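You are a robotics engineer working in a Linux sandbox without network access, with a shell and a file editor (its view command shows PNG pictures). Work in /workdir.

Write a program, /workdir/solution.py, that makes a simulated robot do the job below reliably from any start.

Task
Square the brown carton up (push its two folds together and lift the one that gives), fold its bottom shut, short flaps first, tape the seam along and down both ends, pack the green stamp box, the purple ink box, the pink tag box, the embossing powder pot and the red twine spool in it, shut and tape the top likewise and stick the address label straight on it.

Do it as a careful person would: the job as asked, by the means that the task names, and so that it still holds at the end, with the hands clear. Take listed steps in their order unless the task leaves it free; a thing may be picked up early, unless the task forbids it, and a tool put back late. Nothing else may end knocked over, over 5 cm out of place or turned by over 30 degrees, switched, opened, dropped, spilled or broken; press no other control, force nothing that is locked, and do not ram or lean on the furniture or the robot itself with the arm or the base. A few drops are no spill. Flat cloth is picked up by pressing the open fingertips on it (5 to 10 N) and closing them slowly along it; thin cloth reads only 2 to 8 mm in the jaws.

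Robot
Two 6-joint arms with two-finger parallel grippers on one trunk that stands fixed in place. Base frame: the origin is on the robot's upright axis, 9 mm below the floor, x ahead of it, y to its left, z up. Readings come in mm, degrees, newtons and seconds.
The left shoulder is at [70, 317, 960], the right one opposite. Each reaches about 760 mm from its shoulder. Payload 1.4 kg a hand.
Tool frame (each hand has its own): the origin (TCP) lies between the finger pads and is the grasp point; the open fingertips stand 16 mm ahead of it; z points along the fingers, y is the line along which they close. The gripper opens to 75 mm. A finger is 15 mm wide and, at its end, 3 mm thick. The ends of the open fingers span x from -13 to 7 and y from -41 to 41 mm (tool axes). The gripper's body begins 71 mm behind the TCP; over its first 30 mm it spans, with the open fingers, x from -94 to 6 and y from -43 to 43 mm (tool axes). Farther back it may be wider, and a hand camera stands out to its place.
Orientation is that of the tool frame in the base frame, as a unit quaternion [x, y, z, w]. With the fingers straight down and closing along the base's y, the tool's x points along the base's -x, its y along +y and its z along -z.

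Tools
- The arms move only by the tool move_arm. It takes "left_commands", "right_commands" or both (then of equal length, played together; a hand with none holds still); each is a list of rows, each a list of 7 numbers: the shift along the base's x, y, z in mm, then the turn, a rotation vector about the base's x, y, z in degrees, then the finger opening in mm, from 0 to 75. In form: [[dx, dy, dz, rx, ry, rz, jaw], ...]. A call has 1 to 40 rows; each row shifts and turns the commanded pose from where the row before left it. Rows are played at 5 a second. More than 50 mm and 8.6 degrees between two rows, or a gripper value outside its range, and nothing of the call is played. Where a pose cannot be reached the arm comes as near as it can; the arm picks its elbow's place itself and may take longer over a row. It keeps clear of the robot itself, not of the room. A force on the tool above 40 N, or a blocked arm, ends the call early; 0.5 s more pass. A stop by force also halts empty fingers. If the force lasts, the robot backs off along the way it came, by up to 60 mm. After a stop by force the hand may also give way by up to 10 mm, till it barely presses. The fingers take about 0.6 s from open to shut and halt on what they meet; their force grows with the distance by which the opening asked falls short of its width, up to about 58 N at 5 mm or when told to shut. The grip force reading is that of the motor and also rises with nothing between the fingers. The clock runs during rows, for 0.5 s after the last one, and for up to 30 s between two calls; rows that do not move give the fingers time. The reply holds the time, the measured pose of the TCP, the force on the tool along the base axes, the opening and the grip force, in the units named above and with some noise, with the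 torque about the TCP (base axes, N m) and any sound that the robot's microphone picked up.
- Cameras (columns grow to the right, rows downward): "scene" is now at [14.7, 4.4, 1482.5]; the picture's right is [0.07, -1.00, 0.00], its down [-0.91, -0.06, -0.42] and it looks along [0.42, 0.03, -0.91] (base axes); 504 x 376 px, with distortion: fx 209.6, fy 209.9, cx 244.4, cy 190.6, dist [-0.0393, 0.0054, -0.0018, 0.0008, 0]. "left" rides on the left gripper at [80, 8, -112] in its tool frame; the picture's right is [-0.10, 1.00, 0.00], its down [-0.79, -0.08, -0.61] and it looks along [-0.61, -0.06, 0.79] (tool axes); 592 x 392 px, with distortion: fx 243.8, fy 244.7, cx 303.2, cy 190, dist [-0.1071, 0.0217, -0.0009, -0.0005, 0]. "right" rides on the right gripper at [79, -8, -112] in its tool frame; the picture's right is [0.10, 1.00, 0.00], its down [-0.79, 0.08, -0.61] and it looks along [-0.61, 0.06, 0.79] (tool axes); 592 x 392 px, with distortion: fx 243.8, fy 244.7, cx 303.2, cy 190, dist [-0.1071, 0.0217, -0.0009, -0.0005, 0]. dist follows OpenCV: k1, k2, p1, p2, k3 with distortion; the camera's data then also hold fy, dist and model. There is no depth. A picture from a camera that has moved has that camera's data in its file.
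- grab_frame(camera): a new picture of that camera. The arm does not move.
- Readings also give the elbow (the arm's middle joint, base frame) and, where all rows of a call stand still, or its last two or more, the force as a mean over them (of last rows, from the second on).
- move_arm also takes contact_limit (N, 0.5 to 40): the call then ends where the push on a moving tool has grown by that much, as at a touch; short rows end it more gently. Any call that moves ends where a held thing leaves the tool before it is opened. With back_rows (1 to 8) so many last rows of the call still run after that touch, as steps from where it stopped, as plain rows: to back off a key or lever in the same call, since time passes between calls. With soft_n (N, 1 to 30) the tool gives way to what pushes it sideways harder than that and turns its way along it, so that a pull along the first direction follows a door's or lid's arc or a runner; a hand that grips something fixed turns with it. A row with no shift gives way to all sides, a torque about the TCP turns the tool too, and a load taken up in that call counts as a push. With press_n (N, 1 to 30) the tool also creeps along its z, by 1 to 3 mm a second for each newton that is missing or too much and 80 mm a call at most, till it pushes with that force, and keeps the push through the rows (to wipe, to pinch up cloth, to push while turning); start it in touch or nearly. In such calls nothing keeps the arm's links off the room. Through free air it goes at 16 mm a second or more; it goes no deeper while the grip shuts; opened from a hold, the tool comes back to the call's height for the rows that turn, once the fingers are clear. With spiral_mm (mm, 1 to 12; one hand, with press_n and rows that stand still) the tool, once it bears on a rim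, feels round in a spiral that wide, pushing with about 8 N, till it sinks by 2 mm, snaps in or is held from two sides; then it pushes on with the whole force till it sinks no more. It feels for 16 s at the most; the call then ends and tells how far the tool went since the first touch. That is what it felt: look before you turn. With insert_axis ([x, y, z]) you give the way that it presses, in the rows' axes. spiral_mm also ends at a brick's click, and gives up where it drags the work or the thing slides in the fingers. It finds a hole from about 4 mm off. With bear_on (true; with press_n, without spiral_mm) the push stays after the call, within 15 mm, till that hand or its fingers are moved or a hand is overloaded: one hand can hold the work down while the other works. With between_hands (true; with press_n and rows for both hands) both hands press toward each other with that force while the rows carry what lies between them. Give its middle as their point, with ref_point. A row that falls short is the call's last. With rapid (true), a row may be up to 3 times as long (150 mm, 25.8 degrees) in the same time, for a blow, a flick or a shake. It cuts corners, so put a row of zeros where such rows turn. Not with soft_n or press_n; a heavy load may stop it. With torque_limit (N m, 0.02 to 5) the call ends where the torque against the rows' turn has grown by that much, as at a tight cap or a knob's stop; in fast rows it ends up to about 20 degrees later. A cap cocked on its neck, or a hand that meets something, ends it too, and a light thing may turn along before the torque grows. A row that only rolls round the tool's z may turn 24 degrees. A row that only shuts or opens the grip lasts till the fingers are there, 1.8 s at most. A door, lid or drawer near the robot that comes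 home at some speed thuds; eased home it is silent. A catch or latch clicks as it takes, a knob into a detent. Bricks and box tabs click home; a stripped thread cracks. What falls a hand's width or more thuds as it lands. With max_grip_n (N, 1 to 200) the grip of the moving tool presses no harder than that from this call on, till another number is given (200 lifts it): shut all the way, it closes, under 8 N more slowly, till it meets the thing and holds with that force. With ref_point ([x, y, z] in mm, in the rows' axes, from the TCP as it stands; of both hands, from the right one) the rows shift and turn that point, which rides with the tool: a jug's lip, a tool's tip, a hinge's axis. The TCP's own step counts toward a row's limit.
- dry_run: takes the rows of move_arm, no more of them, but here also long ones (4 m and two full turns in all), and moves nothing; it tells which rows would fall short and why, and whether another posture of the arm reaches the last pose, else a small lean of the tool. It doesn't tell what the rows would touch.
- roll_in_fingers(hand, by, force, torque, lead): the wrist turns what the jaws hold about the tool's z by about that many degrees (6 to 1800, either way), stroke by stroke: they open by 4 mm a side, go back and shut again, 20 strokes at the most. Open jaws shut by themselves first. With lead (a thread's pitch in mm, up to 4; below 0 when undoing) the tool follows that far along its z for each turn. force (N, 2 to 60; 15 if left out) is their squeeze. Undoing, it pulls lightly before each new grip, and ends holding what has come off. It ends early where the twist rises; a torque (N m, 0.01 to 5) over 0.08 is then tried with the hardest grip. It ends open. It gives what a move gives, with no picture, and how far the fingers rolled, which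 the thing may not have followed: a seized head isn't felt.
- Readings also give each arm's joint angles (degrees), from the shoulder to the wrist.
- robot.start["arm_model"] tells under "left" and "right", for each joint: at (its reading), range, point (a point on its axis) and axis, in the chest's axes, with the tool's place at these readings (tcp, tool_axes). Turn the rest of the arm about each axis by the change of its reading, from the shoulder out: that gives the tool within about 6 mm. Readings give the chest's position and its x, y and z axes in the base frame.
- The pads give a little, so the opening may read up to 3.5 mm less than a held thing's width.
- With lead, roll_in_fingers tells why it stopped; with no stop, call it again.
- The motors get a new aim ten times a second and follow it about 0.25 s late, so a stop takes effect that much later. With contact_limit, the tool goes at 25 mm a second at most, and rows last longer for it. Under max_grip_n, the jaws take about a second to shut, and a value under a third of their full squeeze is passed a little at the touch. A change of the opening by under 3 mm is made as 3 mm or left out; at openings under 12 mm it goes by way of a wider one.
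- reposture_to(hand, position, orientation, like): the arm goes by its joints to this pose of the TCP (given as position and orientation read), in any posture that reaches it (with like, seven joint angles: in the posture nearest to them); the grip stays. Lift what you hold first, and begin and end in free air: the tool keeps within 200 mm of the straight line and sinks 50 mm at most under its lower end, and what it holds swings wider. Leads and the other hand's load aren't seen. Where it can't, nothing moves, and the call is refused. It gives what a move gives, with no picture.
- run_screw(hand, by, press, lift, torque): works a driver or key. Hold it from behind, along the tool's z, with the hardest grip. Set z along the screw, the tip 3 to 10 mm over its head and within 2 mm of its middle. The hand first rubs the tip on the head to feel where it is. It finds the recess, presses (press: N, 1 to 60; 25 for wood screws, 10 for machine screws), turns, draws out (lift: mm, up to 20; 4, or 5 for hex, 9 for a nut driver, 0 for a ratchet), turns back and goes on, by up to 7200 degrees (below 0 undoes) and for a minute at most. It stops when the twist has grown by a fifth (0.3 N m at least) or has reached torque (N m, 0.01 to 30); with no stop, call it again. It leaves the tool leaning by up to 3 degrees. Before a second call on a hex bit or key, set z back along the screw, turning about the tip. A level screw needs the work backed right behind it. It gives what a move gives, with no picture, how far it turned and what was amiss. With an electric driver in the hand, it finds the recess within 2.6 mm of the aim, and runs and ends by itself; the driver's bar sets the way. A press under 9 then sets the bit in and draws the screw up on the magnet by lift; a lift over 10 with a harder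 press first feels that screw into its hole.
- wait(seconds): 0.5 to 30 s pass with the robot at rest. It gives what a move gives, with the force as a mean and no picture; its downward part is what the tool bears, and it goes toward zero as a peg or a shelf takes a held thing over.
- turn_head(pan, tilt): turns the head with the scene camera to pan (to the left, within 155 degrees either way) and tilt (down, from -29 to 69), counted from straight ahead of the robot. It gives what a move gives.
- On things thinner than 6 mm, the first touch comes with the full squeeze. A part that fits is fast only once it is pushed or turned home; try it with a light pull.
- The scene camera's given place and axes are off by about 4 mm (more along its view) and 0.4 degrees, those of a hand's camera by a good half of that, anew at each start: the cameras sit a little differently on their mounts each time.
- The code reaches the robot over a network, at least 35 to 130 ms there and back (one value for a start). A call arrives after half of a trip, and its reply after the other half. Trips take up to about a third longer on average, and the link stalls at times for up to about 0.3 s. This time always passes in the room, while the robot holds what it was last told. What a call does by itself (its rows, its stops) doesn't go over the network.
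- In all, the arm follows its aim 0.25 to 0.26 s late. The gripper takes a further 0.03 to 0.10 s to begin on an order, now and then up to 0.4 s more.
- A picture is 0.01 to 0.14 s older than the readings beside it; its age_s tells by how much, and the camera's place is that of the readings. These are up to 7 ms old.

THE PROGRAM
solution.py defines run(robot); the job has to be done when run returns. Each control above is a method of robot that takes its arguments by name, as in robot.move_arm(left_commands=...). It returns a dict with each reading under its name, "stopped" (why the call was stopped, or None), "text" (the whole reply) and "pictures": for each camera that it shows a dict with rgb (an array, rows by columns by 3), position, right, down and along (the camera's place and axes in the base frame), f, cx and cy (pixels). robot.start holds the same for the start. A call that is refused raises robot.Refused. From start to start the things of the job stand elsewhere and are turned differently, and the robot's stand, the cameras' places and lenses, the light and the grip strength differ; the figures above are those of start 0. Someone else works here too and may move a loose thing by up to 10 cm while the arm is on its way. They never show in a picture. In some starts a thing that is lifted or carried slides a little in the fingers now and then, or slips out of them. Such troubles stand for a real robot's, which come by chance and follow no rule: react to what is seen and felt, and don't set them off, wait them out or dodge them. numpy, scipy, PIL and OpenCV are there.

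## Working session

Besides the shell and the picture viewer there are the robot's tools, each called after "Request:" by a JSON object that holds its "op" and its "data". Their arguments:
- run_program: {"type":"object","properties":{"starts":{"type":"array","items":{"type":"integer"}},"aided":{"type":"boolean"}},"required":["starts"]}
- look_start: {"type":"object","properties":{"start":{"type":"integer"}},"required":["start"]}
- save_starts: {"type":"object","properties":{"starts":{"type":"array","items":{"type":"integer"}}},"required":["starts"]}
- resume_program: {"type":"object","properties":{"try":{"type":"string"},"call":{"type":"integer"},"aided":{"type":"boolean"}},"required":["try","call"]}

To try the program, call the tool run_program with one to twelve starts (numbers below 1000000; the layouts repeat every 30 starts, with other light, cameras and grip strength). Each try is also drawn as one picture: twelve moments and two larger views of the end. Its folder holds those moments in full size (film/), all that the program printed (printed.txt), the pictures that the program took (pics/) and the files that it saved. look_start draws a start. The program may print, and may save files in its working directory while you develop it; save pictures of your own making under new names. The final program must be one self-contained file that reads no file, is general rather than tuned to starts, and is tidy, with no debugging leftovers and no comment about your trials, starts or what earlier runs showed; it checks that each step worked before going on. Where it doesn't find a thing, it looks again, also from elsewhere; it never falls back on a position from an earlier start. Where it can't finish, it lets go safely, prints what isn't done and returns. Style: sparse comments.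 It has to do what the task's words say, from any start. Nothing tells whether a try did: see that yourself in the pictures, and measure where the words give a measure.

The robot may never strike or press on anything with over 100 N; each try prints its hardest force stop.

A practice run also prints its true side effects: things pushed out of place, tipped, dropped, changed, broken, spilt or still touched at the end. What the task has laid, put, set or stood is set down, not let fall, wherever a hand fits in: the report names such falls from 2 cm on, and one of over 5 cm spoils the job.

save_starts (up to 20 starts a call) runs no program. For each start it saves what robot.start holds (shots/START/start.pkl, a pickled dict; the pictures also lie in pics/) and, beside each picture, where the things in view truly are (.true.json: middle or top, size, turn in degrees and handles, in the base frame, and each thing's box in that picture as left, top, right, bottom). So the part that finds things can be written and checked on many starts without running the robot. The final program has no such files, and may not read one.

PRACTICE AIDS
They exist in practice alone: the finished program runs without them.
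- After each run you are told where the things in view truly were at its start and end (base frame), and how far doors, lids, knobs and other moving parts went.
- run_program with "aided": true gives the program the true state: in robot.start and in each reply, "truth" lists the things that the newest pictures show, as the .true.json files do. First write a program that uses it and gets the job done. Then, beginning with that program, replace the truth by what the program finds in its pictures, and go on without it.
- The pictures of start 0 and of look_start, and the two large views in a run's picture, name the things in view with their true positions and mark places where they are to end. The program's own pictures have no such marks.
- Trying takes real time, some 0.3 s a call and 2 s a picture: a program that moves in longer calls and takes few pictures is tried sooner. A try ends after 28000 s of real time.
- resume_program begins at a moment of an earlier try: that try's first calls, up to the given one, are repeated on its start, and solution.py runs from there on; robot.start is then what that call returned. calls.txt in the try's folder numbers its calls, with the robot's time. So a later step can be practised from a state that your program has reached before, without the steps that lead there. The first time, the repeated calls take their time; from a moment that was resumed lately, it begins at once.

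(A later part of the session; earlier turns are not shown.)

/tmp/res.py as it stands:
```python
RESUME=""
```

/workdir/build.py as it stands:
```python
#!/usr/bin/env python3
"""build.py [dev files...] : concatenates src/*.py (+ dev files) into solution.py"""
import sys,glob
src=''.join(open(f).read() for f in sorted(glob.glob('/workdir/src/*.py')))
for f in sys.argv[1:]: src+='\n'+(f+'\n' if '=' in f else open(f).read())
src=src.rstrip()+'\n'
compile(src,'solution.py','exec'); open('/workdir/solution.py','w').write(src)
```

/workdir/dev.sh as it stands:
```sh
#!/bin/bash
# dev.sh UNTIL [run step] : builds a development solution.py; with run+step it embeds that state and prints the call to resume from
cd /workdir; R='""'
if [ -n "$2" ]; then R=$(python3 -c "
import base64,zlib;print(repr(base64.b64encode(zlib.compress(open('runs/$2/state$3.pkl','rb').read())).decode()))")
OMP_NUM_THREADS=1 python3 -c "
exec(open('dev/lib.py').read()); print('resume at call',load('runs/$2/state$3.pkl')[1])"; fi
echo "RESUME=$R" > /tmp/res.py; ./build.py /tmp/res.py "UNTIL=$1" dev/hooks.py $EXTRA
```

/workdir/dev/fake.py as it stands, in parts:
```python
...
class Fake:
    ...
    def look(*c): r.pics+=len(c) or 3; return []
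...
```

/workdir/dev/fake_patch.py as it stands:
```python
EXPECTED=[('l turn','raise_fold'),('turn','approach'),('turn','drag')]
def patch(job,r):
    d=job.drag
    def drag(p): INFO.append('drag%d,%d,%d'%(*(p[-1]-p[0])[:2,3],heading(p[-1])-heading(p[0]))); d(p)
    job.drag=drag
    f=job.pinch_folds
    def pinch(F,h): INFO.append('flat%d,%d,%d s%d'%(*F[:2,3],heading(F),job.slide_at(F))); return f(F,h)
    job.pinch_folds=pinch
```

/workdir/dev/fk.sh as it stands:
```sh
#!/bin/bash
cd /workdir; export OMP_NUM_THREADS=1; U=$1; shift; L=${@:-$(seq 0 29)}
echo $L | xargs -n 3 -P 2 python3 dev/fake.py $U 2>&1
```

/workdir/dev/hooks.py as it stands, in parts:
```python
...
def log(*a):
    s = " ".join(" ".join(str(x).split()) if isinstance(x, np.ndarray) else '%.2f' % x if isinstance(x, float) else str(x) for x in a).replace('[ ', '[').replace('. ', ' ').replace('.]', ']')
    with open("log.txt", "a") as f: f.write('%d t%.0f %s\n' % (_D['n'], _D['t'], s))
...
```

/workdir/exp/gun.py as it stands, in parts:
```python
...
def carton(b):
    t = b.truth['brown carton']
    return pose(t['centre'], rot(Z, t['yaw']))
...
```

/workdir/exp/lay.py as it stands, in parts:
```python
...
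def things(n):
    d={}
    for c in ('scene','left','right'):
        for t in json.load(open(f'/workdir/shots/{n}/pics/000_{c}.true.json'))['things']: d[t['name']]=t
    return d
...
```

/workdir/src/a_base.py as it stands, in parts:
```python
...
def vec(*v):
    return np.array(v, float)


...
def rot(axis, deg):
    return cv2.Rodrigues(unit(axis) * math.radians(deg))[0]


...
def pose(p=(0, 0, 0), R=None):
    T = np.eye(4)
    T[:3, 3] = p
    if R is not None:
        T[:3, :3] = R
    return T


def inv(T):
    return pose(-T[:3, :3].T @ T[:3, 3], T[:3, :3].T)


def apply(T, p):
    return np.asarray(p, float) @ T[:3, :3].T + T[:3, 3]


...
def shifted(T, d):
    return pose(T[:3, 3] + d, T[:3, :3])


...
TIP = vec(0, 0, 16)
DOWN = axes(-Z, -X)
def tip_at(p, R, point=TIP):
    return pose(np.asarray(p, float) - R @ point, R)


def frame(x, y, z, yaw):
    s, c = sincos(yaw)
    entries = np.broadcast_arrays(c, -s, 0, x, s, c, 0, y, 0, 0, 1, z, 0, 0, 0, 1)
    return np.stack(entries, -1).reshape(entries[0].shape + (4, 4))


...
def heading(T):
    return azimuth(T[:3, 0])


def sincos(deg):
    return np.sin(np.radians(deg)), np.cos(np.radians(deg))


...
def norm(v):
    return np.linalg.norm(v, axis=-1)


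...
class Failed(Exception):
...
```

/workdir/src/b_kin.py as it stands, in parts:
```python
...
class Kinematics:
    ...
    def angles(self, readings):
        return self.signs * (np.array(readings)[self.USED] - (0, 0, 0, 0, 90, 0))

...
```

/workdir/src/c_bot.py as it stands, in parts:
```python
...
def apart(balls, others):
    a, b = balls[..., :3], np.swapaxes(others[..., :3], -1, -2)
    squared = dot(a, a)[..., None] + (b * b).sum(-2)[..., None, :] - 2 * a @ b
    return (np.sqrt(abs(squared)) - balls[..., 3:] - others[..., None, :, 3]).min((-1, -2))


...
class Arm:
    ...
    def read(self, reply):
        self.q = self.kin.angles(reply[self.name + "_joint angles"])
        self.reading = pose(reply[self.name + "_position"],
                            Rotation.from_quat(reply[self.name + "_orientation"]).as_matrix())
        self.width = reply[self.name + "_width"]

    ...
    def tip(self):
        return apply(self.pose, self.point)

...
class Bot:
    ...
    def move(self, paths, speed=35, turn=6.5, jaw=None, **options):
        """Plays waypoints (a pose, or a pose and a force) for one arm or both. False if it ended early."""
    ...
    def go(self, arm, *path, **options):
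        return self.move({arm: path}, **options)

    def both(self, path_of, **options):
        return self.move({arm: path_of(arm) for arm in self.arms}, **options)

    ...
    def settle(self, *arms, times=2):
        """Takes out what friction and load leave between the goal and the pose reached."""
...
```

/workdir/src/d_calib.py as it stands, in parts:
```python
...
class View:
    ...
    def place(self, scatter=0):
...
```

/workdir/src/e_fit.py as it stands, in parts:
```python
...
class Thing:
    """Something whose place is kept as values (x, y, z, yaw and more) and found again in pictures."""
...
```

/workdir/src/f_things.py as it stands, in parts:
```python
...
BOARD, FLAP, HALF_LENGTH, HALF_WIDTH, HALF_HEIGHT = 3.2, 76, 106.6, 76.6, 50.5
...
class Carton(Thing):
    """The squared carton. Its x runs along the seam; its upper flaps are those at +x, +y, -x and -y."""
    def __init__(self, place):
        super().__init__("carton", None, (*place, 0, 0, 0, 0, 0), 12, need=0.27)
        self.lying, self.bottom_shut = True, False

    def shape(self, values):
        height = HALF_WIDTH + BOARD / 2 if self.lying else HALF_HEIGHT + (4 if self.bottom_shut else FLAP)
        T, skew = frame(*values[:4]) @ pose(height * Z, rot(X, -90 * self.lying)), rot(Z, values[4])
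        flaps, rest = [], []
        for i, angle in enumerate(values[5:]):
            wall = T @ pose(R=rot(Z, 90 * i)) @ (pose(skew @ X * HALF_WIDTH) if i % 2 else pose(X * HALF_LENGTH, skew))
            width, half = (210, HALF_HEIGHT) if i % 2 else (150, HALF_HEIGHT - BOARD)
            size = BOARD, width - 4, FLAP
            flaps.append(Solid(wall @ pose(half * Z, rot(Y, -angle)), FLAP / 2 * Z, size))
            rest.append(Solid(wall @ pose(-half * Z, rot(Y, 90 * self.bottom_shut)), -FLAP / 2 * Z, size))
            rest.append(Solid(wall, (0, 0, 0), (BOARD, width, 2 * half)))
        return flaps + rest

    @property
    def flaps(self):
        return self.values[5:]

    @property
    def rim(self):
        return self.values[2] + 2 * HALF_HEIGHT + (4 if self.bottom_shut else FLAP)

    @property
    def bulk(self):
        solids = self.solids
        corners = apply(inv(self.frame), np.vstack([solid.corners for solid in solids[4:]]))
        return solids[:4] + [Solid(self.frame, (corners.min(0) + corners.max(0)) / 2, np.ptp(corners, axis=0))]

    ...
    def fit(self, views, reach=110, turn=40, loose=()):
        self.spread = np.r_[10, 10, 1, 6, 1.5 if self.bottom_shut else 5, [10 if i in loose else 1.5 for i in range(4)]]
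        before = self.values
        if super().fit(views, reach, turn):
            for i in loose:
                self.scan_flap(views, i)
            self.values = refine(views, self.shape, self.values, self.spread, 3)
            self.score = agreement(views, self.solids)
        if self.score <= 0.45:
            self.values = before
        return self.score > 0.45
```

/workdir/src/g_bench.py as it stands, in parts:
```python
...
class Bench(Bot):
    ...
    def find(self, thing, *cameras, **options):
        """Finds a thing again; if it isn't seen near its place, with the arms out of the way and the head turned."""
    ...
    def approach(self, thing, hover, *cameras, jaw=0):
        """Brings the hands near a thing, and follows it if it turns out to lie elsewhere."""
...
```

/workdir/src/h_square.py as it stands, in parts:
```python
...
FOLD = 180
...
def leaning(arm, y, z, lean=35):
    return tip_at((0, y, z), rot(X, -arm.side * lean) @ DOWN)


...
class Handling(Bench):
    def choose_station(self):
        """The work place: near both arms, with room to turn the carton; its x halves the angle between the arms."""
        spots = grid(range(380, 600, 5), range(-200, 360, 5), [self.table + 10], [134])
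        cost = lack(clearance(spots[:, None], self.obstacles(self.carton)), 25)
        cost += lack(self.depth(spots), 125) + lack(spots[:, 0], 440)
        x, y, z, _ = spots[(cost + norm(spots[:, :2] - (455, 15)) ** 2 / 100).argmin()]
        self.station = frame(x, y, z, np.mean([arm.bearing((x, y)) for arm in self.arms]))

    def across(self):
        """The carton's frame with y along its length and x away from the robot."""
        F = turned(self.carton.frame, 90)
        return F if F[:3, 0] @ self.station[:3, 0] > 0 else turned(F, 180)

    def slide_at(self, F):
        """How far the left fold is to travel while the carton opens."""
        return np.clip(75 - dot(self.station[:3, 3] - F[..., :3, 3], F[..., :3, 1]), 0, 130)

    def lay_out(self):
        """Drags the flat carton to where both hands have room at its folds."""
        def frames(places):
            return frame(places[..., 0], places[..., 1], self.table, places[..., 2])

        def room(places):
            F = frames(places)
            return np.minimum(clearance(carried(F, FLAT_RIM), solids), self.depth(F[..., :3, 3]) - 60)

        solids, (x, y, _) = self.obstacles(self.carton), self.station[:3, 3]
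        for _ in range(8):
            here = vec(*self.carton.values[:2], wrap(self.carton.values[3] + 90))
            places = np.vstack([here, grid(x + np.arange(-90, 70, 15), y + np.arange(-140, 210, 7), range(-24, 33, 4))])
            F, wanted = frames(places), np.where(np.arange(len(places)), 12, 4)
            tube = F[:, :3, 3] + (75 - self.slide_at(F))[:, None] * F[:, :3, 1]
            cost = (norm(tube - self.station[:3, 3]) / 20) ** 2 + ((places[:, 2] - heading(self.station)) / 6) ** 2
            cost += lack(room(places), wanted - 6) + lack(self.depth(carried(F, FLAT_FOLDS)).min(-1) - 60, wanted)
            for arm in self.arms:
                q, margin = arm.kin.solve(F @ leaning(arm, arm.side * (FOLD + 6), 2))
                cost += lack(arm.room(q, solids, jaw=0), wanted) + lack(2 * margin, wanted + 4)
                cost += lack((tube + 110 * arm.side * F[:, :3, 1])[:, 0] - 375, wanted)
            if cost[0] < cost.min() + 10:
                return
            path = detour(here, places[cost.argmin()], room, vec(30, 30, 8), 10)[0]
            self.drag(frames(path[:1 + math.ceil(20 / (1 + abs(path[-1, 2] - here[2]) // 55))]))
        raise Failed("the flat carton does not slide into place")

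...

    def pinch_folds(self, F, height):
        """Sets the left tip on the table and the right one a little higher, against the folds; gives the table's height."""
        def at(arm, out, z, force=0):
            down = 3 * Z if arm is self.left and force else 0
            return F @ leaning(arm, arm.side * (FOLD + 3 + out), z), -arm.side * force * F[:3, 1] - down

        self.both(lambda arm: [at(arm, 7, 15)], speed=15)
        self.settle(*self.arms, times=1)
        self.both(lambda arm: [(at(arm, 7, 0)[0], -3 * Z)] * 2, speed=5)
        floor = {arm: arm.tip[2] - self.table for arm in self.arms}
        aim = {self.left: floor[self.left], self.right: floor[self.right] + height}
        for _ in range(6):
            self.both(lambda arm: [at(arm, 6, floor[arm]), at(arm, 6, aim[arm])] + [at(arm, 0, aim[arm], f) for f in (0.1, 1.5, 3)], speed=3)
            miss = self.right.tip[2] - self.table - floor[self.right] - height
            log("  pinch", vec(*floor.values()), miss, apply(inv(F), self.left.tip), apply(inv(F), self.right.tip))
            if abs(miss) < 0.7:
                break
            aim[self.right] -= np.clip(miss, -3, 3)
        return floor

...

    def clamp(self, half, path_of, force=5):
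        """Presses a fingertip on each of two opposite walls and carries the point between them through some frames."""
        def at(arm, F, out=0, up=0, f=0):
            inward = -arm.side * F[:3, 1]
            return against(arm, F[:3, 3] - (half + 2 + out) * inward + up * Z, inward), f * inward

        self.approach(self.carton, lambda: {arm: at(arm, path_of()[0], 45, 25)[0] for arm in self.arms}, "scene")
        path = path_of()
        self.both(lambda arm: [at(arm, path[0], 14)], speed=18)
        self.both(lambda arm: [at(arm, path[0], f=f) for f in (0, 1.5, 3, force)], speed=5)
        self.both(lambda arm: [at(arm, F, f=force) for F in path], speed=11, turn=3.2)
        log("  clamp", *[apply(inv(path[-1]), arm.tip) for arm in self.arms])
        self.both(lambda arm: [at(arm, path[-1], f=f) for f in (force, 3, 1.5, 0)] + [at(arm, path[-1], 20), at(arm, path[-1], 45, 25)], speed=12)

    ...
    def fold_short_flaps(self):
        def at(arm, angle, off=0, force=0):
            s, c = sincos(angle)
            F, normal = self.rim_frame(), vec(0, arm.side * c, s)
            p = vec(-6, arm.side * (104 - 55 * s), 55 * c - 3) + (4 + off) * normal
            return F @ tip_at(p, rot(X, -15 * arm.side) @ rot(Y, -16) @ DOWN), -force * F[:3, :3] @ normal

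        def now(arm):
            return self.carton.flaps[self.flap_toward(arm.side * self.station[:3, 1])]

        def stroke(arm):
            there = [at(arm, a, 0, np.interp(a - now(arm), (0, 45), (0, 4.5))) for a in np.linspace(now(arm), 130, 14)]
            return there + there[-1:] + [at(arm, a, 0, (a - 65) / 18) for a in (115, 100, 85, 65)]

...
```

```bash
cd /workdir && cat exp/e37.py exp/e38.py exp/e39.py | cut -c1-260; cat /tmp/t12.log | cut -c1-150 | tail -12
```

```text
def splay(b, F):
    """F: rim frame, y along the seam toward the left hand"""
    def at(h, a, r=55, up=0, f=0):
        s, t = SIDE[h], math.radians(a)
        T = soft(b, h, F @ tip_at(vec(0, s * (100 + r * math.sin(t)), r * math.cos(t) + up), rot(Y, -10 if s > 0 else 0) @ DOWN))
        return (T, TIP, f * F[:3, :3] @ vec(0, s * math.cos(t), -math.sin(t))) if f else T
    for h in HANDS: b.swing(h, at(h, -15, up=55), jaw=0)
    b.both(*[at(h, -15) for h in HANDS], speed=15); see(b)
    for a0, a1 in ((-15, 45), (45, 90)):
        b.play({h: [at(h, a, f=np.clip(1 + a / 20, .1, 5)) for a in np.linspace(a0, a1, 10)] for h in HANDS}, quiet=False); see(b)
    b.play({h: [at(h, a) for a in np.linspace(80, 10, 8)] + [at(h, 10, up=u) for u in (30, 60)] for h in HANDS}); see(b)
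GOODS = {'green stamp box': (66, 46, 30), 'purple ink box': (70, 38, 26), 'pink tag box': (62, 42, 22), 'embossing powder pot': (41, 41, 38), 'red twine spool': (40, 40, 40)}
SLOTS = [('pink tag box', 52, 34, 10, 17, 1), ('green stamp box', 44, -26, 10, -12, 1), ('purple ink box', 44, -26, 10, -12, -1), ('embossing powder pot', 62, 36, 12, 19, -1), ('red twine spool', 10, 36, 0, 19, -1)]
def pack(b, F, name, a, c, phi, psi, s):
    b.look('scene'); t = b.truth[name]; l, w, h = GOODS[name]
    p = vec(*t['centre']) - (2, 5, 2); rad = azim(p - b.kin['left'].base)
    R = rot(Z, rad) @ rot(Y, -psi) @ rot(Z, -90 * s) @ rot(Y, phi) @ DOWN if l == w else rot(Z, t['yaw']) @ rot(Y, phi) @ DOWN
    G = soft(b, 'left', tip_at(p + (h / 2 - min(h - 5, 20)) * Z, R))
    b.swing('left', soft(b, 'left', shifted(G, 90 * Z)), jaw=w + 24); b.go('left', shifted(G, 35 * Z), speed=20); b.go('left', G, speed=8, quiet=False)
    b.grip('left', 0, max_grip_n=10, quiet=False)
    P = inv(b.at('left')) @ pose(p, rot(Z, t['yaw']))
    R = F[:3, :3] @ rot(Y, -psi) @ rot(Z, -90 * s) @ rot(Y, phi) @ DOWN
    Rt = R @ P[:3, :3]
    T = pose(apply(F, (c, s * a, -100 + abs(Rt[2]) @ (l, w, h) / 2 - 2)), Rt) @ inv(P)
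    up = soft(b, 'left', tip_at(apply(F, (0, s * a, 125)), R)); mid = soft(b, 'left', shifted(T, 90 * Z - .6 * c * F[:3, 0]))
    b.go('left', soft(b, 'left', shifted(G, 100 * Z)), soft(b, 'left', shifted(G, 220 * Z)), speed=20); b.look('left')
    b.swing('left', up); b.go('left', mid, speed=15, quiet=False); b.go('left', T, speed=8, quiet=False); see(b); b.tell(name); b.look('left')
    b.grip('left', w + 10); b.go('left', mid, up, speed=15); b.look('left'); b.tell(name, 'inside')
def run(robot):
    b = Bot(robot, 9); _p = b.play; b.play = lambda *a, **k: _p(*a, **dict(k, quiet=k.get('quiet', True)))
    A = pose((452, 6, 846), rot(Z, 1)); F = pose((440, 30, 846), rot(Z, -35))
    slide2(b, A, F, 108, -45)
    real = robot.__class__.__name__ != 'R'
    if real: F = boxframe(b, 846, 55) @ pose(R=rot(Z, -90))
    b.both(*[soft(b, h, shifted(b.cmd[h], 90 * Z)) for h in HANDS])
    splay(b, F)
    b.swing('right', pose((300, -350, 980), DOWN))
    if real: F = boxframe(b, 846, 55) @ pose(R=rot(Z, -90))
    for s in SLOTS: pack(b, F, *s)
    b.swing('left', view(b, 'left', apply(F, (0, 0, -100)), -35, 78, 400), jaw=75); b.look('left'); b.tell('box', 'pot', 'spool', 'inside')
def run(robot):
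    b = Bot(robot, 9); _p = b.play; b.play = lambda *a, **k: _p(*a, **dict(k, quiet=k.get('quiet', True)))
    L = pose((430, -474, 815), rot(Z, -12)) @ pose((-57, 0, 0))
    def at(x, z, dip=42): return L @ tip_at((x, 0, z), level('right', 0, dip))
    b.both(*[soft(b, h, shifted(b.cmd[h], 90 * Z)) for h in HANDS])
    b.swing('right', view(b, 'right', L[:3, 3], -20, 55, 190), jaw=30); b.look('right'); b.tell('label')
    b.swing('right', soft(b, 'right', at(-15, 80, 48))); b.go('right', soft(b, 'right', at(-15, 0, 48)), speed=15); settle(b, {'right': b.cmd['right']}); b.look('right')
    b.go('right', at(17, 0, 44), speed=6, quiet=False); b.look('right'); b.tell('label')
    b.grip('right', 14); b.look('right'); b.tell('label')
    b.grip('right', 0, quiet=False); b.look('right'); b.tell('label')
    for x, z in ((12, 15), (5, 40), (0, 80), (0, 130), (20, 200)):
        b.go('right', soft(b, 'right', at(x, z, 44)), speed=6, quiet=False); b.look('right'); b.tell('label')
    b.swing('right', tip_at((400, -150, 1060), level('right', 30, 25))); b.look('right'); b.tell('label')
    b.swing('left', view(b, 'left', vec(440, -130, 1040), -70, 10, 330), jaw=75); b.look('left'); b.look('scene'); b.tell('label')
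def run(robot):
    b = Bot(robot, 9); _p = b.play; b.play = lambda *a, **k: _p(*a, **dict(k, quiet=k.get('quiet', True)))
    L = pose((476, 4, 919), rot(Z, 45)) @ pose((57, 0, 0))
    def at(x, z, dip=30): return soft(b, 'right', L @ tip_at((x, 0, z), level('right', 0, dip)))
    def dab(x, y, z): return soft(b, 'left', tip_at(apply(L, (x, y, z)), rot(Z, -45) @ rot(Y, -30) @ DOWN))
    def tell(): b.look('left'); t = b.truth['address label']; log('    label', apply(inv(L), vec(*t['centre']) - (2, 5, 1)), t['yaw'], t['tilt'], t['foot_top_z'])
    b.swing('left', dab(-20, 90, 40), jaw=0)
    b.go('right', at(-72, 100), speed=15); tell()
    for x, z in ((-72, 66), (-76, 58), (-84, 44), (-91, 28), (-95, 14), (-96, 8)):
        b.go('right', at(x, z), speed=4, quiet=False); tell()
    b.go('left', dab(-30, 0, 25), dab(-30, 0, 2), speed=10); b.go('left', dab(-30, 0, 0), push=(TIP, -5 * Z), quiet=False); tell()
    b.grip('right', 10); b.look('right'); b.go('right', at(-135, 10), speed=5, quiet=False); b.look('right'); tell()
    b.go('right', at(-170, 40), speed=15); b.go('left', dab(-30, 0, 25)); b.look('right'); tell()
    b.go('left', dab(-30, 0, 2)); b.go('left', dab(-30, 0, 0), dab(-108, 0, 0), speed=8, push=(TIP, -5 * Z), quiet=False); b.go('left', dab(-108, 0, 30), dab(-20, 90, 60)); b.look('right'); tell(); see(b)
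```

```bash
cd /workdir && grep -n "^def \|148\|150 \*" exp/steps.py | cut -c1-200 | head -20; cat dev/fake.py | cut -c1-200; cat /tmp/t12.log | cut -c1-120 | tail
```

```text
1:def which(robot):
5:def tipof(b, h): return apply(b.at(h), TIP)
6:def upright(b, h, p, lean=0):
9:def drag(b, goal, zt):
17:def settle(b, goals, pushes={}, n=3):
24:def level(h, az=66, dip=12, roll=0):
27:def roll_over(b, A, grip, edge, back, force=5, jaw=0, rolls=(0, 0), down=0, stops=(20, 50, 70, 90)):
40:def slide(b, A, B, z, force=5):
"""kinematic dry run: fake.py UNTIL [layouts...]"""
exec(open('/workdir/dev/lib.py').read())
import traceback
class Fake:
    class Refused(Exception): pass
    def __init__(s,n):
        s.start=start_of(n); s.t=0; s.calls=0; s.pics=0; s.notes={}
        s.kin={h:Kinematics(s.start,h) for h in ('left','right')}
        s.T={h:pose(s.start[h+'_position'],Rotation.from_quat(s.start[h+'_orientation']).as_matrix()) for h in s.kin}; s.w={h:75 for h in s.kin}
    def reply(s):
        r=dict(stopped=None,text='',time_s=s.t)
        for h,K in s.kin.items():
            a=s.job.__dict__[h]; T=a.kin.fk(a.track-a.misreading(a.track,a.effort(a.track,a.force),a.sense)); q=K.solve(T)[0]*K.signs+(0,0,0,0,90,0)
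            r.update({h+'_position':T[:3,3],h+'_orientation':Rotation.from_matrix(T[:3,:3]).as_quat(),h+'_width':s.w[h],h+'_joint angles':np.insert(q,2,0)})
        return r
    def note(s,k,v):
        k=(s.step,k)
        if v<s.notes.get(k,(1e9,))[0]: s.notes[k]=(v,[f.name+str(f.lineno) for f in traceback.extract_stack() if '/src/' in f.filename and 'c_bot' not in f.filename and not f.name.startswith(('reach',
    def move_arm(s,**kw):
        for h in s.kin:
            for row in kw.get(h+'_commands',[]):
                assert norm(row[:3])<=50 and norm(row[3:6])<=8.6 and 0<=row[6]<=75
                s.w[h]=row[6]; n=len(kw[h+'_commands'])
        s.t+=.2*n+.6; s.calls+=1
        return s.reply()
    def turn_head(s,**kw): return s.reply()
    def wait(s,**kw): return s.reply()
def full_layout(n):
    L=layout(n); f=f'/workdir/dev/cache/L{n}.pkl'
    if os.path.exists(f): L.update(pickle.load(open(f,'rb')))
    if 'tray' not in L: v=L['purple ink box']; L['tray']=vec(*apply(frame(*v),(36,0,-6)),v[3])
    if 'gun' not in L:
        d=L['label']-L['flat']; a=azimuth(d)+83; L['gun']=vec(*apply(frame(*L['label'][:3],a),(-100,170,-47)),a)
    if 'edge' not in L:
        a=np.clip(azimuth(L['label']-L['tray'])+87,-16,16); F=frame(0,0,L['table'],a)
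        d=min(apply(inv(F),np.vstack([s.corners for s in f(frame(*L[k]))]))[:,0].min() for k,f in (('flat',flat_shape),('gun',gun_shape),('tray',tray_shape)))
        L['edge']=F@pose((d-35,0,0))
    for k,p in (('green stamp box',(-36,88)),('purple ink box',(-36,0)),('pink tag box',(-36,-90)),('embossing powder pot',(45,50)),('red twine spool',(45,-45))):
        if k not in L: L[k]=vec(*apply(frame(*L['tray']),(*p,6)),L['tray'][3])
    return L
def fake_run(n,until,verbose=False):
    r=Fake(n); job=r.job=Job(r); L=full_layout(n); r.step=0; INFO.clear()
    def stock(views):
        job.table=L['table']; job.carton=Thing('carton',flat_shape,L['flat'],14,180); job.gun=Thing('tape gun',gun_shape,L['gun'],10); job.label=Thing('address label',label_shape,L['label'],10); job.t
        job.boxes=[Thing(name,partial(box_shape,size,c),L[name],6,180) for c,(name,size) in BOXES.items()]
        job.drums=[Thing(name,sh,L[name],5,0) for name,sh in (("embossing powder pot", pot_shape), ("red twine spool", spool_shape))]
        job.things=[job.carton,job.gun,job.label,job.tray]+job.boxes+job.drums; job.fence(L['edge'])
    job.take_stock=stock
    def look(*c): r.pics+=len(c) or 3; return []
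    job.look=look
    def command(arm,T,force):
        out=_command(arm,T,force); A=arm.kin.fk(arm.track); other=job.arms[arm.side>0]; B=arm.kin.balls(arm.track,arm.jaw,arm.held); h=arm.name[0]
        r.note(h+' miss',-norm(apply(A,arm.point)-apply(T,arm.point))+2); r.note(h+' turn',-norm(turn_between(A,T))+8)
        r.note('arms',apart(B,other.kin.balls(other.track,other.jaw,other.held))-5)
        for nm,so in list(zip(('platform','pillar','back','wall'),[[x] for x in job.fixed]))+[(t.name.split()[-1],t.bulk) for t in job.things if t is not job.carton]:
            if nm!='table': r.note(h+' '+nm,min(x.gap(B[6:]).min() for x in so)-3)
        return out
    Arm.command=command
    patch(job,r)
    try:
        for r.step,(w,step) in enumerate(job.steps()[:until+1]): step()
    except Failed as e: print('  FAILED',e,[f.name+str(f.lineno) for f in traceback.extract_tb(e.__traceback__)][1:-1])
    print(n,'t%d c%d p%d'%(r.t,r.calls,r.pics),vec(*job.station[:2,3],heading(job.station)).round(),*INFO,*['| %d %s %d %s'%(*k,*v) for k,v in r.notes.items() if v[0]<0 and k[0]>=int(os.environ.get('F
    return job
_command=Arm.command; INFO=[]
log=lambda *a: None
calibrate=lambda *a: None
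Thing.fit=Carton.fit=lambda *a,**k: True
exec(open('/workdir/dev/fake_patch.py').read())
if __name__=='__main__':
    for n in list(map(int,sys.argv[2:])) or range(30): fake_run(n,int(sys.argv[1]))
```

```bash
cd /workdir && grep -h "set (35, 0, 35, 1[02])\|set (.5, 0, 35, 10)" runs/050_*/log.txt | cut -d' ' -f4- | cut -c1-130; cat /tmp/t12.log | cut -c1-100 | tail -3; ls dev/cache | tr '\n' ' '
```

```text
(35, 0, 35, 10) [0 -0.3] w8.6 -0.6,-0.3 9:23 12:25 15:27 18:30 21:35 24:43 ANG 20.20
(35, 0, 35, 12) [-0 0.1] w11.8 -0.4,-0.8 9:24 12:29 15:31 18:34 21:37 24:55 ANG 25.50
(25, 0, 35, 10) [0 -0.4] w8.9 -0.5,-0.5 9:23 12:26 15:27 18:31 21:35 24:51 ANG 23.70
(45, 0, 35, 10) [0.1 -0.1] w8.9 -0.8,-0.4 9:23 12:26 15:30 18:32 21:36 24:45 ANG 21.40
(35, 0, 35, 10) [1 0.8] w8.8 -0.4,0.9 9:24 12:28 15:30 18:34 21:40 24:46 ANG 22.20
(35, 0, 35, 12) [0.6 -0.2] w11.9 -0.6,3.3 9:23 12:27 15:30 18:32 21:39 24:45 ANG 21.40
(25, 0, 35, 10) [0.9 -0.4] w8.5 -0.5,-0.4 9:17 12:18 15:22 18:25 21:27 24:33 27:35 ANG 17.10
(45, 0, 35, 10) [0.7 -0.1] w8.5 -0.1,-0.7 9:19 12:22 15:25 18:26 21:29 24:32 27:37 ANG 18.00
L0.pkl L1.pkl L10.pkl L11.pkl L12.pkl L13.pkl L16.pkl L17.pkl L18.pkl L21.pkl L22.pkl L25.pkl L26.pkl L3.pkl L4.pkl L5.pkl L6.pkl L7.pkl L8.pkl L9.pkl e1.pkl e12.pkl e16.pkl e22.pkl e25.pkl e3.pkl e7.pkl e8.pkl s1.pkl s12.pkl s16.pkl s22.pkl s25.pkl s3.pkl s7.pkl s8.pkl 
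```

```bash
cd /workdir && python3 - <<'E'
import re
p='src/h_square.py'; s=open(p).read()
a=s.index("    def pinch_folds"); b=s.index("    def clamp(")
s=s[:a]+'''    def crack(self, jaw):
        """Holds the right fold up and squeezes ever harder; gives the angle to which the flat carton opens."""
        def at(arm, out, up, squeeze=0, down=0):
            return F @ leaning(arm, arm.side * (FOLD + out), floor[arm] + up), -squeeze * arm.side * F[:3, 1] - down * Z

        (left, right), F = self.arms, self.across()
        floor, right.jaw, heights = {left: 2, right: 7.5}, jaw, []
        self.both(lambda arm: [at(arm, 10, 12)] * 2, speed=15)
        self.settle(left, right, times=1)
        self.both(lambda arm: [at(arm, 10, 0, 0, 2.5)] * 2, speed=5)
        floor = {arm: arm.tip[2] - F[2, 3] + (arm is right) * 3 for arm in self.arms}
        self.both(lambda arm: [at(arm, 2.5, 0, squeeze, 1.5) for squeeze in (1, 3, 5, 7, 9)], speed=4)
        for squeeze in range(9, 28, 3):
            if norm(left.tip - right.tip) < 2 * FOLD - 14:
                break
            self.move({left: [at(left, 2.5, 0, squeeze, 2.5 - squeeze / 16)], right: [at(right, 2.5, 22, squeeze, squeeze / 16 - 0.5)]}, 5)
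            heights.append(right.tip[2] - F[2, 3])
            log("  crack", squeeze, heights[-1], norm(left.tip - right.tip))
            if heights[-1] > heights[0] + 9:
                return math.degrees(heights[-1] / 150)
        self.both(lambda arm: [(arm.goal, arm.force / 4), (arm.goal, arm.force / 4), at(arm, 4, 2), at(arm, 10, 2), at(arm, 10, 70)], speed=8)
        return 0

    def bend(self, F, start, slide):
        """Swings the right wall up and on past square, so that the creases set; gives the place of the left fold."""
        def hands(angle):
            s, c = sincos(angle)
            shift = slide * np.clip((angle - start) / (91 - start), 0, 1) ** 1.5
            push = vec(0, *(np.interp(angle, (15, 50, 75, 90, 100, 140), force)
                            for force in ((8, 7.3, 6, 4, 1.7, -0.8), (-0.8, -2.5, -4, -6, -10.5, -5.3))))
            brace = vec(0, -push[1] - min(shift / 2, 2.5), -2.5)
            return {left: (F @ leaning(left, y - shift, 2, np.interp(angle, (40, 90), (35, 45))), F[:3, :3] @ brace),
                    right: (F @ leaning(right, y - shift - 212 - 150 * c, 3 + 150 * s, np.interp(angle, (90, 140), (35, 25))),
                            F[:3, :3] @ push)}

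        def play(angles, *arms):
            self.move({arm: [hands(angle)[arm] for angle in angles] for arm in arms})
            log("  bend", angles[-1], apply(inv(F), left.tip), apply(inv(F), right.tip))

        left, right = self.arms
        y = apply(inv(F), left.tip)[1]
        play(np.linspace(start + 2, 88, 2 + round((88 - start) / 3)), left, right)
        play((92, 96), right)
        y, slide = apply(inv(F), left.tip)[1], 0
        self.go(left, *[F @ leaning(left, y + out, up, 45) for out, up in ((0, 5), (15, 40), (85, 150), (130, 220))], speed=25)
        play((*range(100, 149, 4), 148), right)
        self.go(right, right.pose, shifted(right.pose, 50 * Z), speed=4)
        self.go(right, shifted(right.goal, 70 * (Z - F[:3, 1])), speed=15)
        return F @ pose((y - 3) * Y)

    def identify(self, fold, flat):
        """Finds out how far the carton has opened."""
        views = self.look()
        guesses = [Carton((*apply(fold, (-HALF_LENGTH - HALF_WIDTH * sincos(skew)[0]) * Y), heading(fold) - 90, skew))
                   for skew in (3, 25, 50, 70)] + [flat]
        best = next((guess for guess in guesses if guess.fit(views, 60, 25) and guess.score > 0.62), None)
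        self.things[0] = self.carton = best or max(guesses, key=lambda guess: guess.score)
        if not best:
            self.find(self.carton)

    def square(self):
        def at(arm, out, up=0):
            s, c = sincos(self.carton.skew)
            z = 2 if arm is self.left else 3 + 150 * c
            return self.across() @ leaning(arm, arm.side * (HALF_LENGTH + HALF_WIDTH * s + out), z + up)

        self.choose_station()
        flat = self.carton
        for jaw in 10, 12, 8, 10, 14, 6, 10:
            if self.carton is flat:
                self.lay_out()
                self.approach(flat, lambda: {arm: self.across() @ leaning(arm, arm.side * (FOLD + 10), 60) for arm in self.arms})
                angle, slide = self.crack(jaw), self.slide_at(self.across())
            else:
                self.approach(self.carton, lambda: {arm: at(arm, 25, 30) for arm in self.arms})
                self.both(lambda arm: [at(arm, 12), (at(arm, 2), -2 * arm.side * self.across()[:3, 1])], speed=8)
                angle, slide = 90 - self.carton.skew, 0
            if angle:
                self.identify(self.bend(self.across(), angle, slide), flat)
            else:
                self.find(flat)
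            if self.carton is not flat and self.carton.skew < 7:
                return
        raise Failed("the carton does not open")

'''+s[b:]
s=s.replace('''    return tip_at((0, y, z), rot(X, -arm.side * lean) @ DOWN)''','''    """A fingertip at a fold, pointing down and inward; the right fingers are a little apart."""
    return tip_at((0, y, z), rot(X, -arm.side * lean) @ DOWN, TIP + 5 * Y * (arm.side < 0))''')
s=s.replace('''        x, y, z, _ = spots[(cost''','''        x, y, _, _ = spots[(cost''').replace("self.station = frame(x, y, z,","self.station = frame(x, y, self.table,")
s=s.replace("F @ leaning(arm, arm.side * (FOLD + 6), 2))","F @ leaning(arm, arm.side * (FOLD + 6), 5))")
s=s.replace("(104 - 55 * s), 55 * c - 3)","(104 - 58 * s), 58 * c - 3)").replace("np.interp(a - now(arm), (0, 45), (0, 4.5))) for a in np.linspace(now(arm), 130, 14)]","np.interp(a, (now(arm), 90, 132), (0, 4.5, 7.5))) for a in np.linspace(now(arm), 132, 14)]")
s=s.replace("(a - 65) / 18) for a in (115, 100, 85, 65)]","(a - 70) / 12) for a in (115, 100, 85, 70)]")
open(p,'w').write(s)
p='src/f_things.py'; s=open(p).read()
s=s.replace('''(*place, 0, 0, 0, 0, 0), 12, need=0.27)
        self.lying, self.bottom_shut = True, False''','''(*place, 0, 0, 0, 0), 12, need=0.27)
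        self.lying, self.bottom_shut, self.table = True, False, place[2]''')
s=s.replace("height = HALF_WIDTH + BOARD / 2 if self.lying","height = HALF_WIDTH * sincos(values[4])[1] + BOARD / 2 if self.lying")
s=s.replace('''    @property
    def flaps(self):''','''    @property
    def skew(self):
        return self.values[4]

    @property
    def flaps(self):''').replace("return self.values[2] + 2 * HALF_HEIGHT","return self.table + 2 * HALF_HEIGHT")
s=s.replace("        before = self.values\n        if super()","        before, self.values[2] = self.values, self.table\n        if super()")
open(p,'w').write(s)
E
cat > dev/fake_patch.py <<'E'
EXPECTED=[('l turn','bend'),('l turn','crack'),('turn','approach'),('turn','drag')]
def patch(job,r):
    d=job.drag
    def drag(p): INFO.append('drag%d,%d,%d'%(*(p[-1]-p[0])[:2,3],heading(p[-1])-heading(p[0]))); d(p)
    job.drag=drag
    f=job.crack
    def crack(j): F=job.across(); INFO.append('flat%d,%d,%d s%d'%(*F[:2,3],heading(F),job.slide_at(F))); f(j); return 14
    job.crack=crack
Thing.score=1
E
sleep 45; cat /tmp/t12.log | cut -c1-100 | tail -3; time FROM=1 dev/fk.sh 3 7 25 22 18 11 9 | cut -c1-400
```

```text
13 | 11s | car 0.69 1,-5,-1,-0 | tap 0.57 3,-3,-2,-1 | add 0.69 0,-6,1,-1 | tra 0.69  | gre 0.54 5,-
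15 | 12s | car 0.64 -4,6,-3,0 | tap 0.57 -0,5,-4,0 | add 0.66 -0,6,-3,1 | tra 0.74  | gre 0.70 -6,6,
24 | 12s | car 0.63 -4,0,-2,0 | tap 0.55 -0,-1,-6,-1 | add 0.53 -3,-1,-3,1 | tra 0.78 -5,-2,-2,0 | g
18 t159 c62 p68 [460. -85.  -8.] drag100,-8,-3 flat460,-127,-7 s33 | 3 l turn -8 fold_flaps309
11 t162 c63 p68 [455.  15.   1.] drag39,117,-17 flat500,99,-4 s130
9 t160 c63 p68 [455.   0.   0.] drag51,20,1 flat515,-28,0 s47
7 t181 c70 p80 [440. 160.  15.] drag-44,-19,-40 drag-87,-31,-35 drag4,-4,-40 flat395,223,3 s130 | 1 l pot 0 crack108 | 2 l platform -6 clamp194 | 3 r turn -1 fold_short_flaps260
25 t160 c62 p68 [450. 110.  10.] drag-52,-11,-22 flat435,208,0 s130
22 t171 c66 p74 [455.  15.   1.] drag-97,-87,-44 drag0,16,-48 flat410,85,-4 s130 | 1 l pot 0 crack108
real	0m42.936s
user	1m13.687s
sys	0m1.773s
```

```bash
cd /workdir && ./dev.sh 3 && wc -l solution.py
```

```text
1495 solution.py
```

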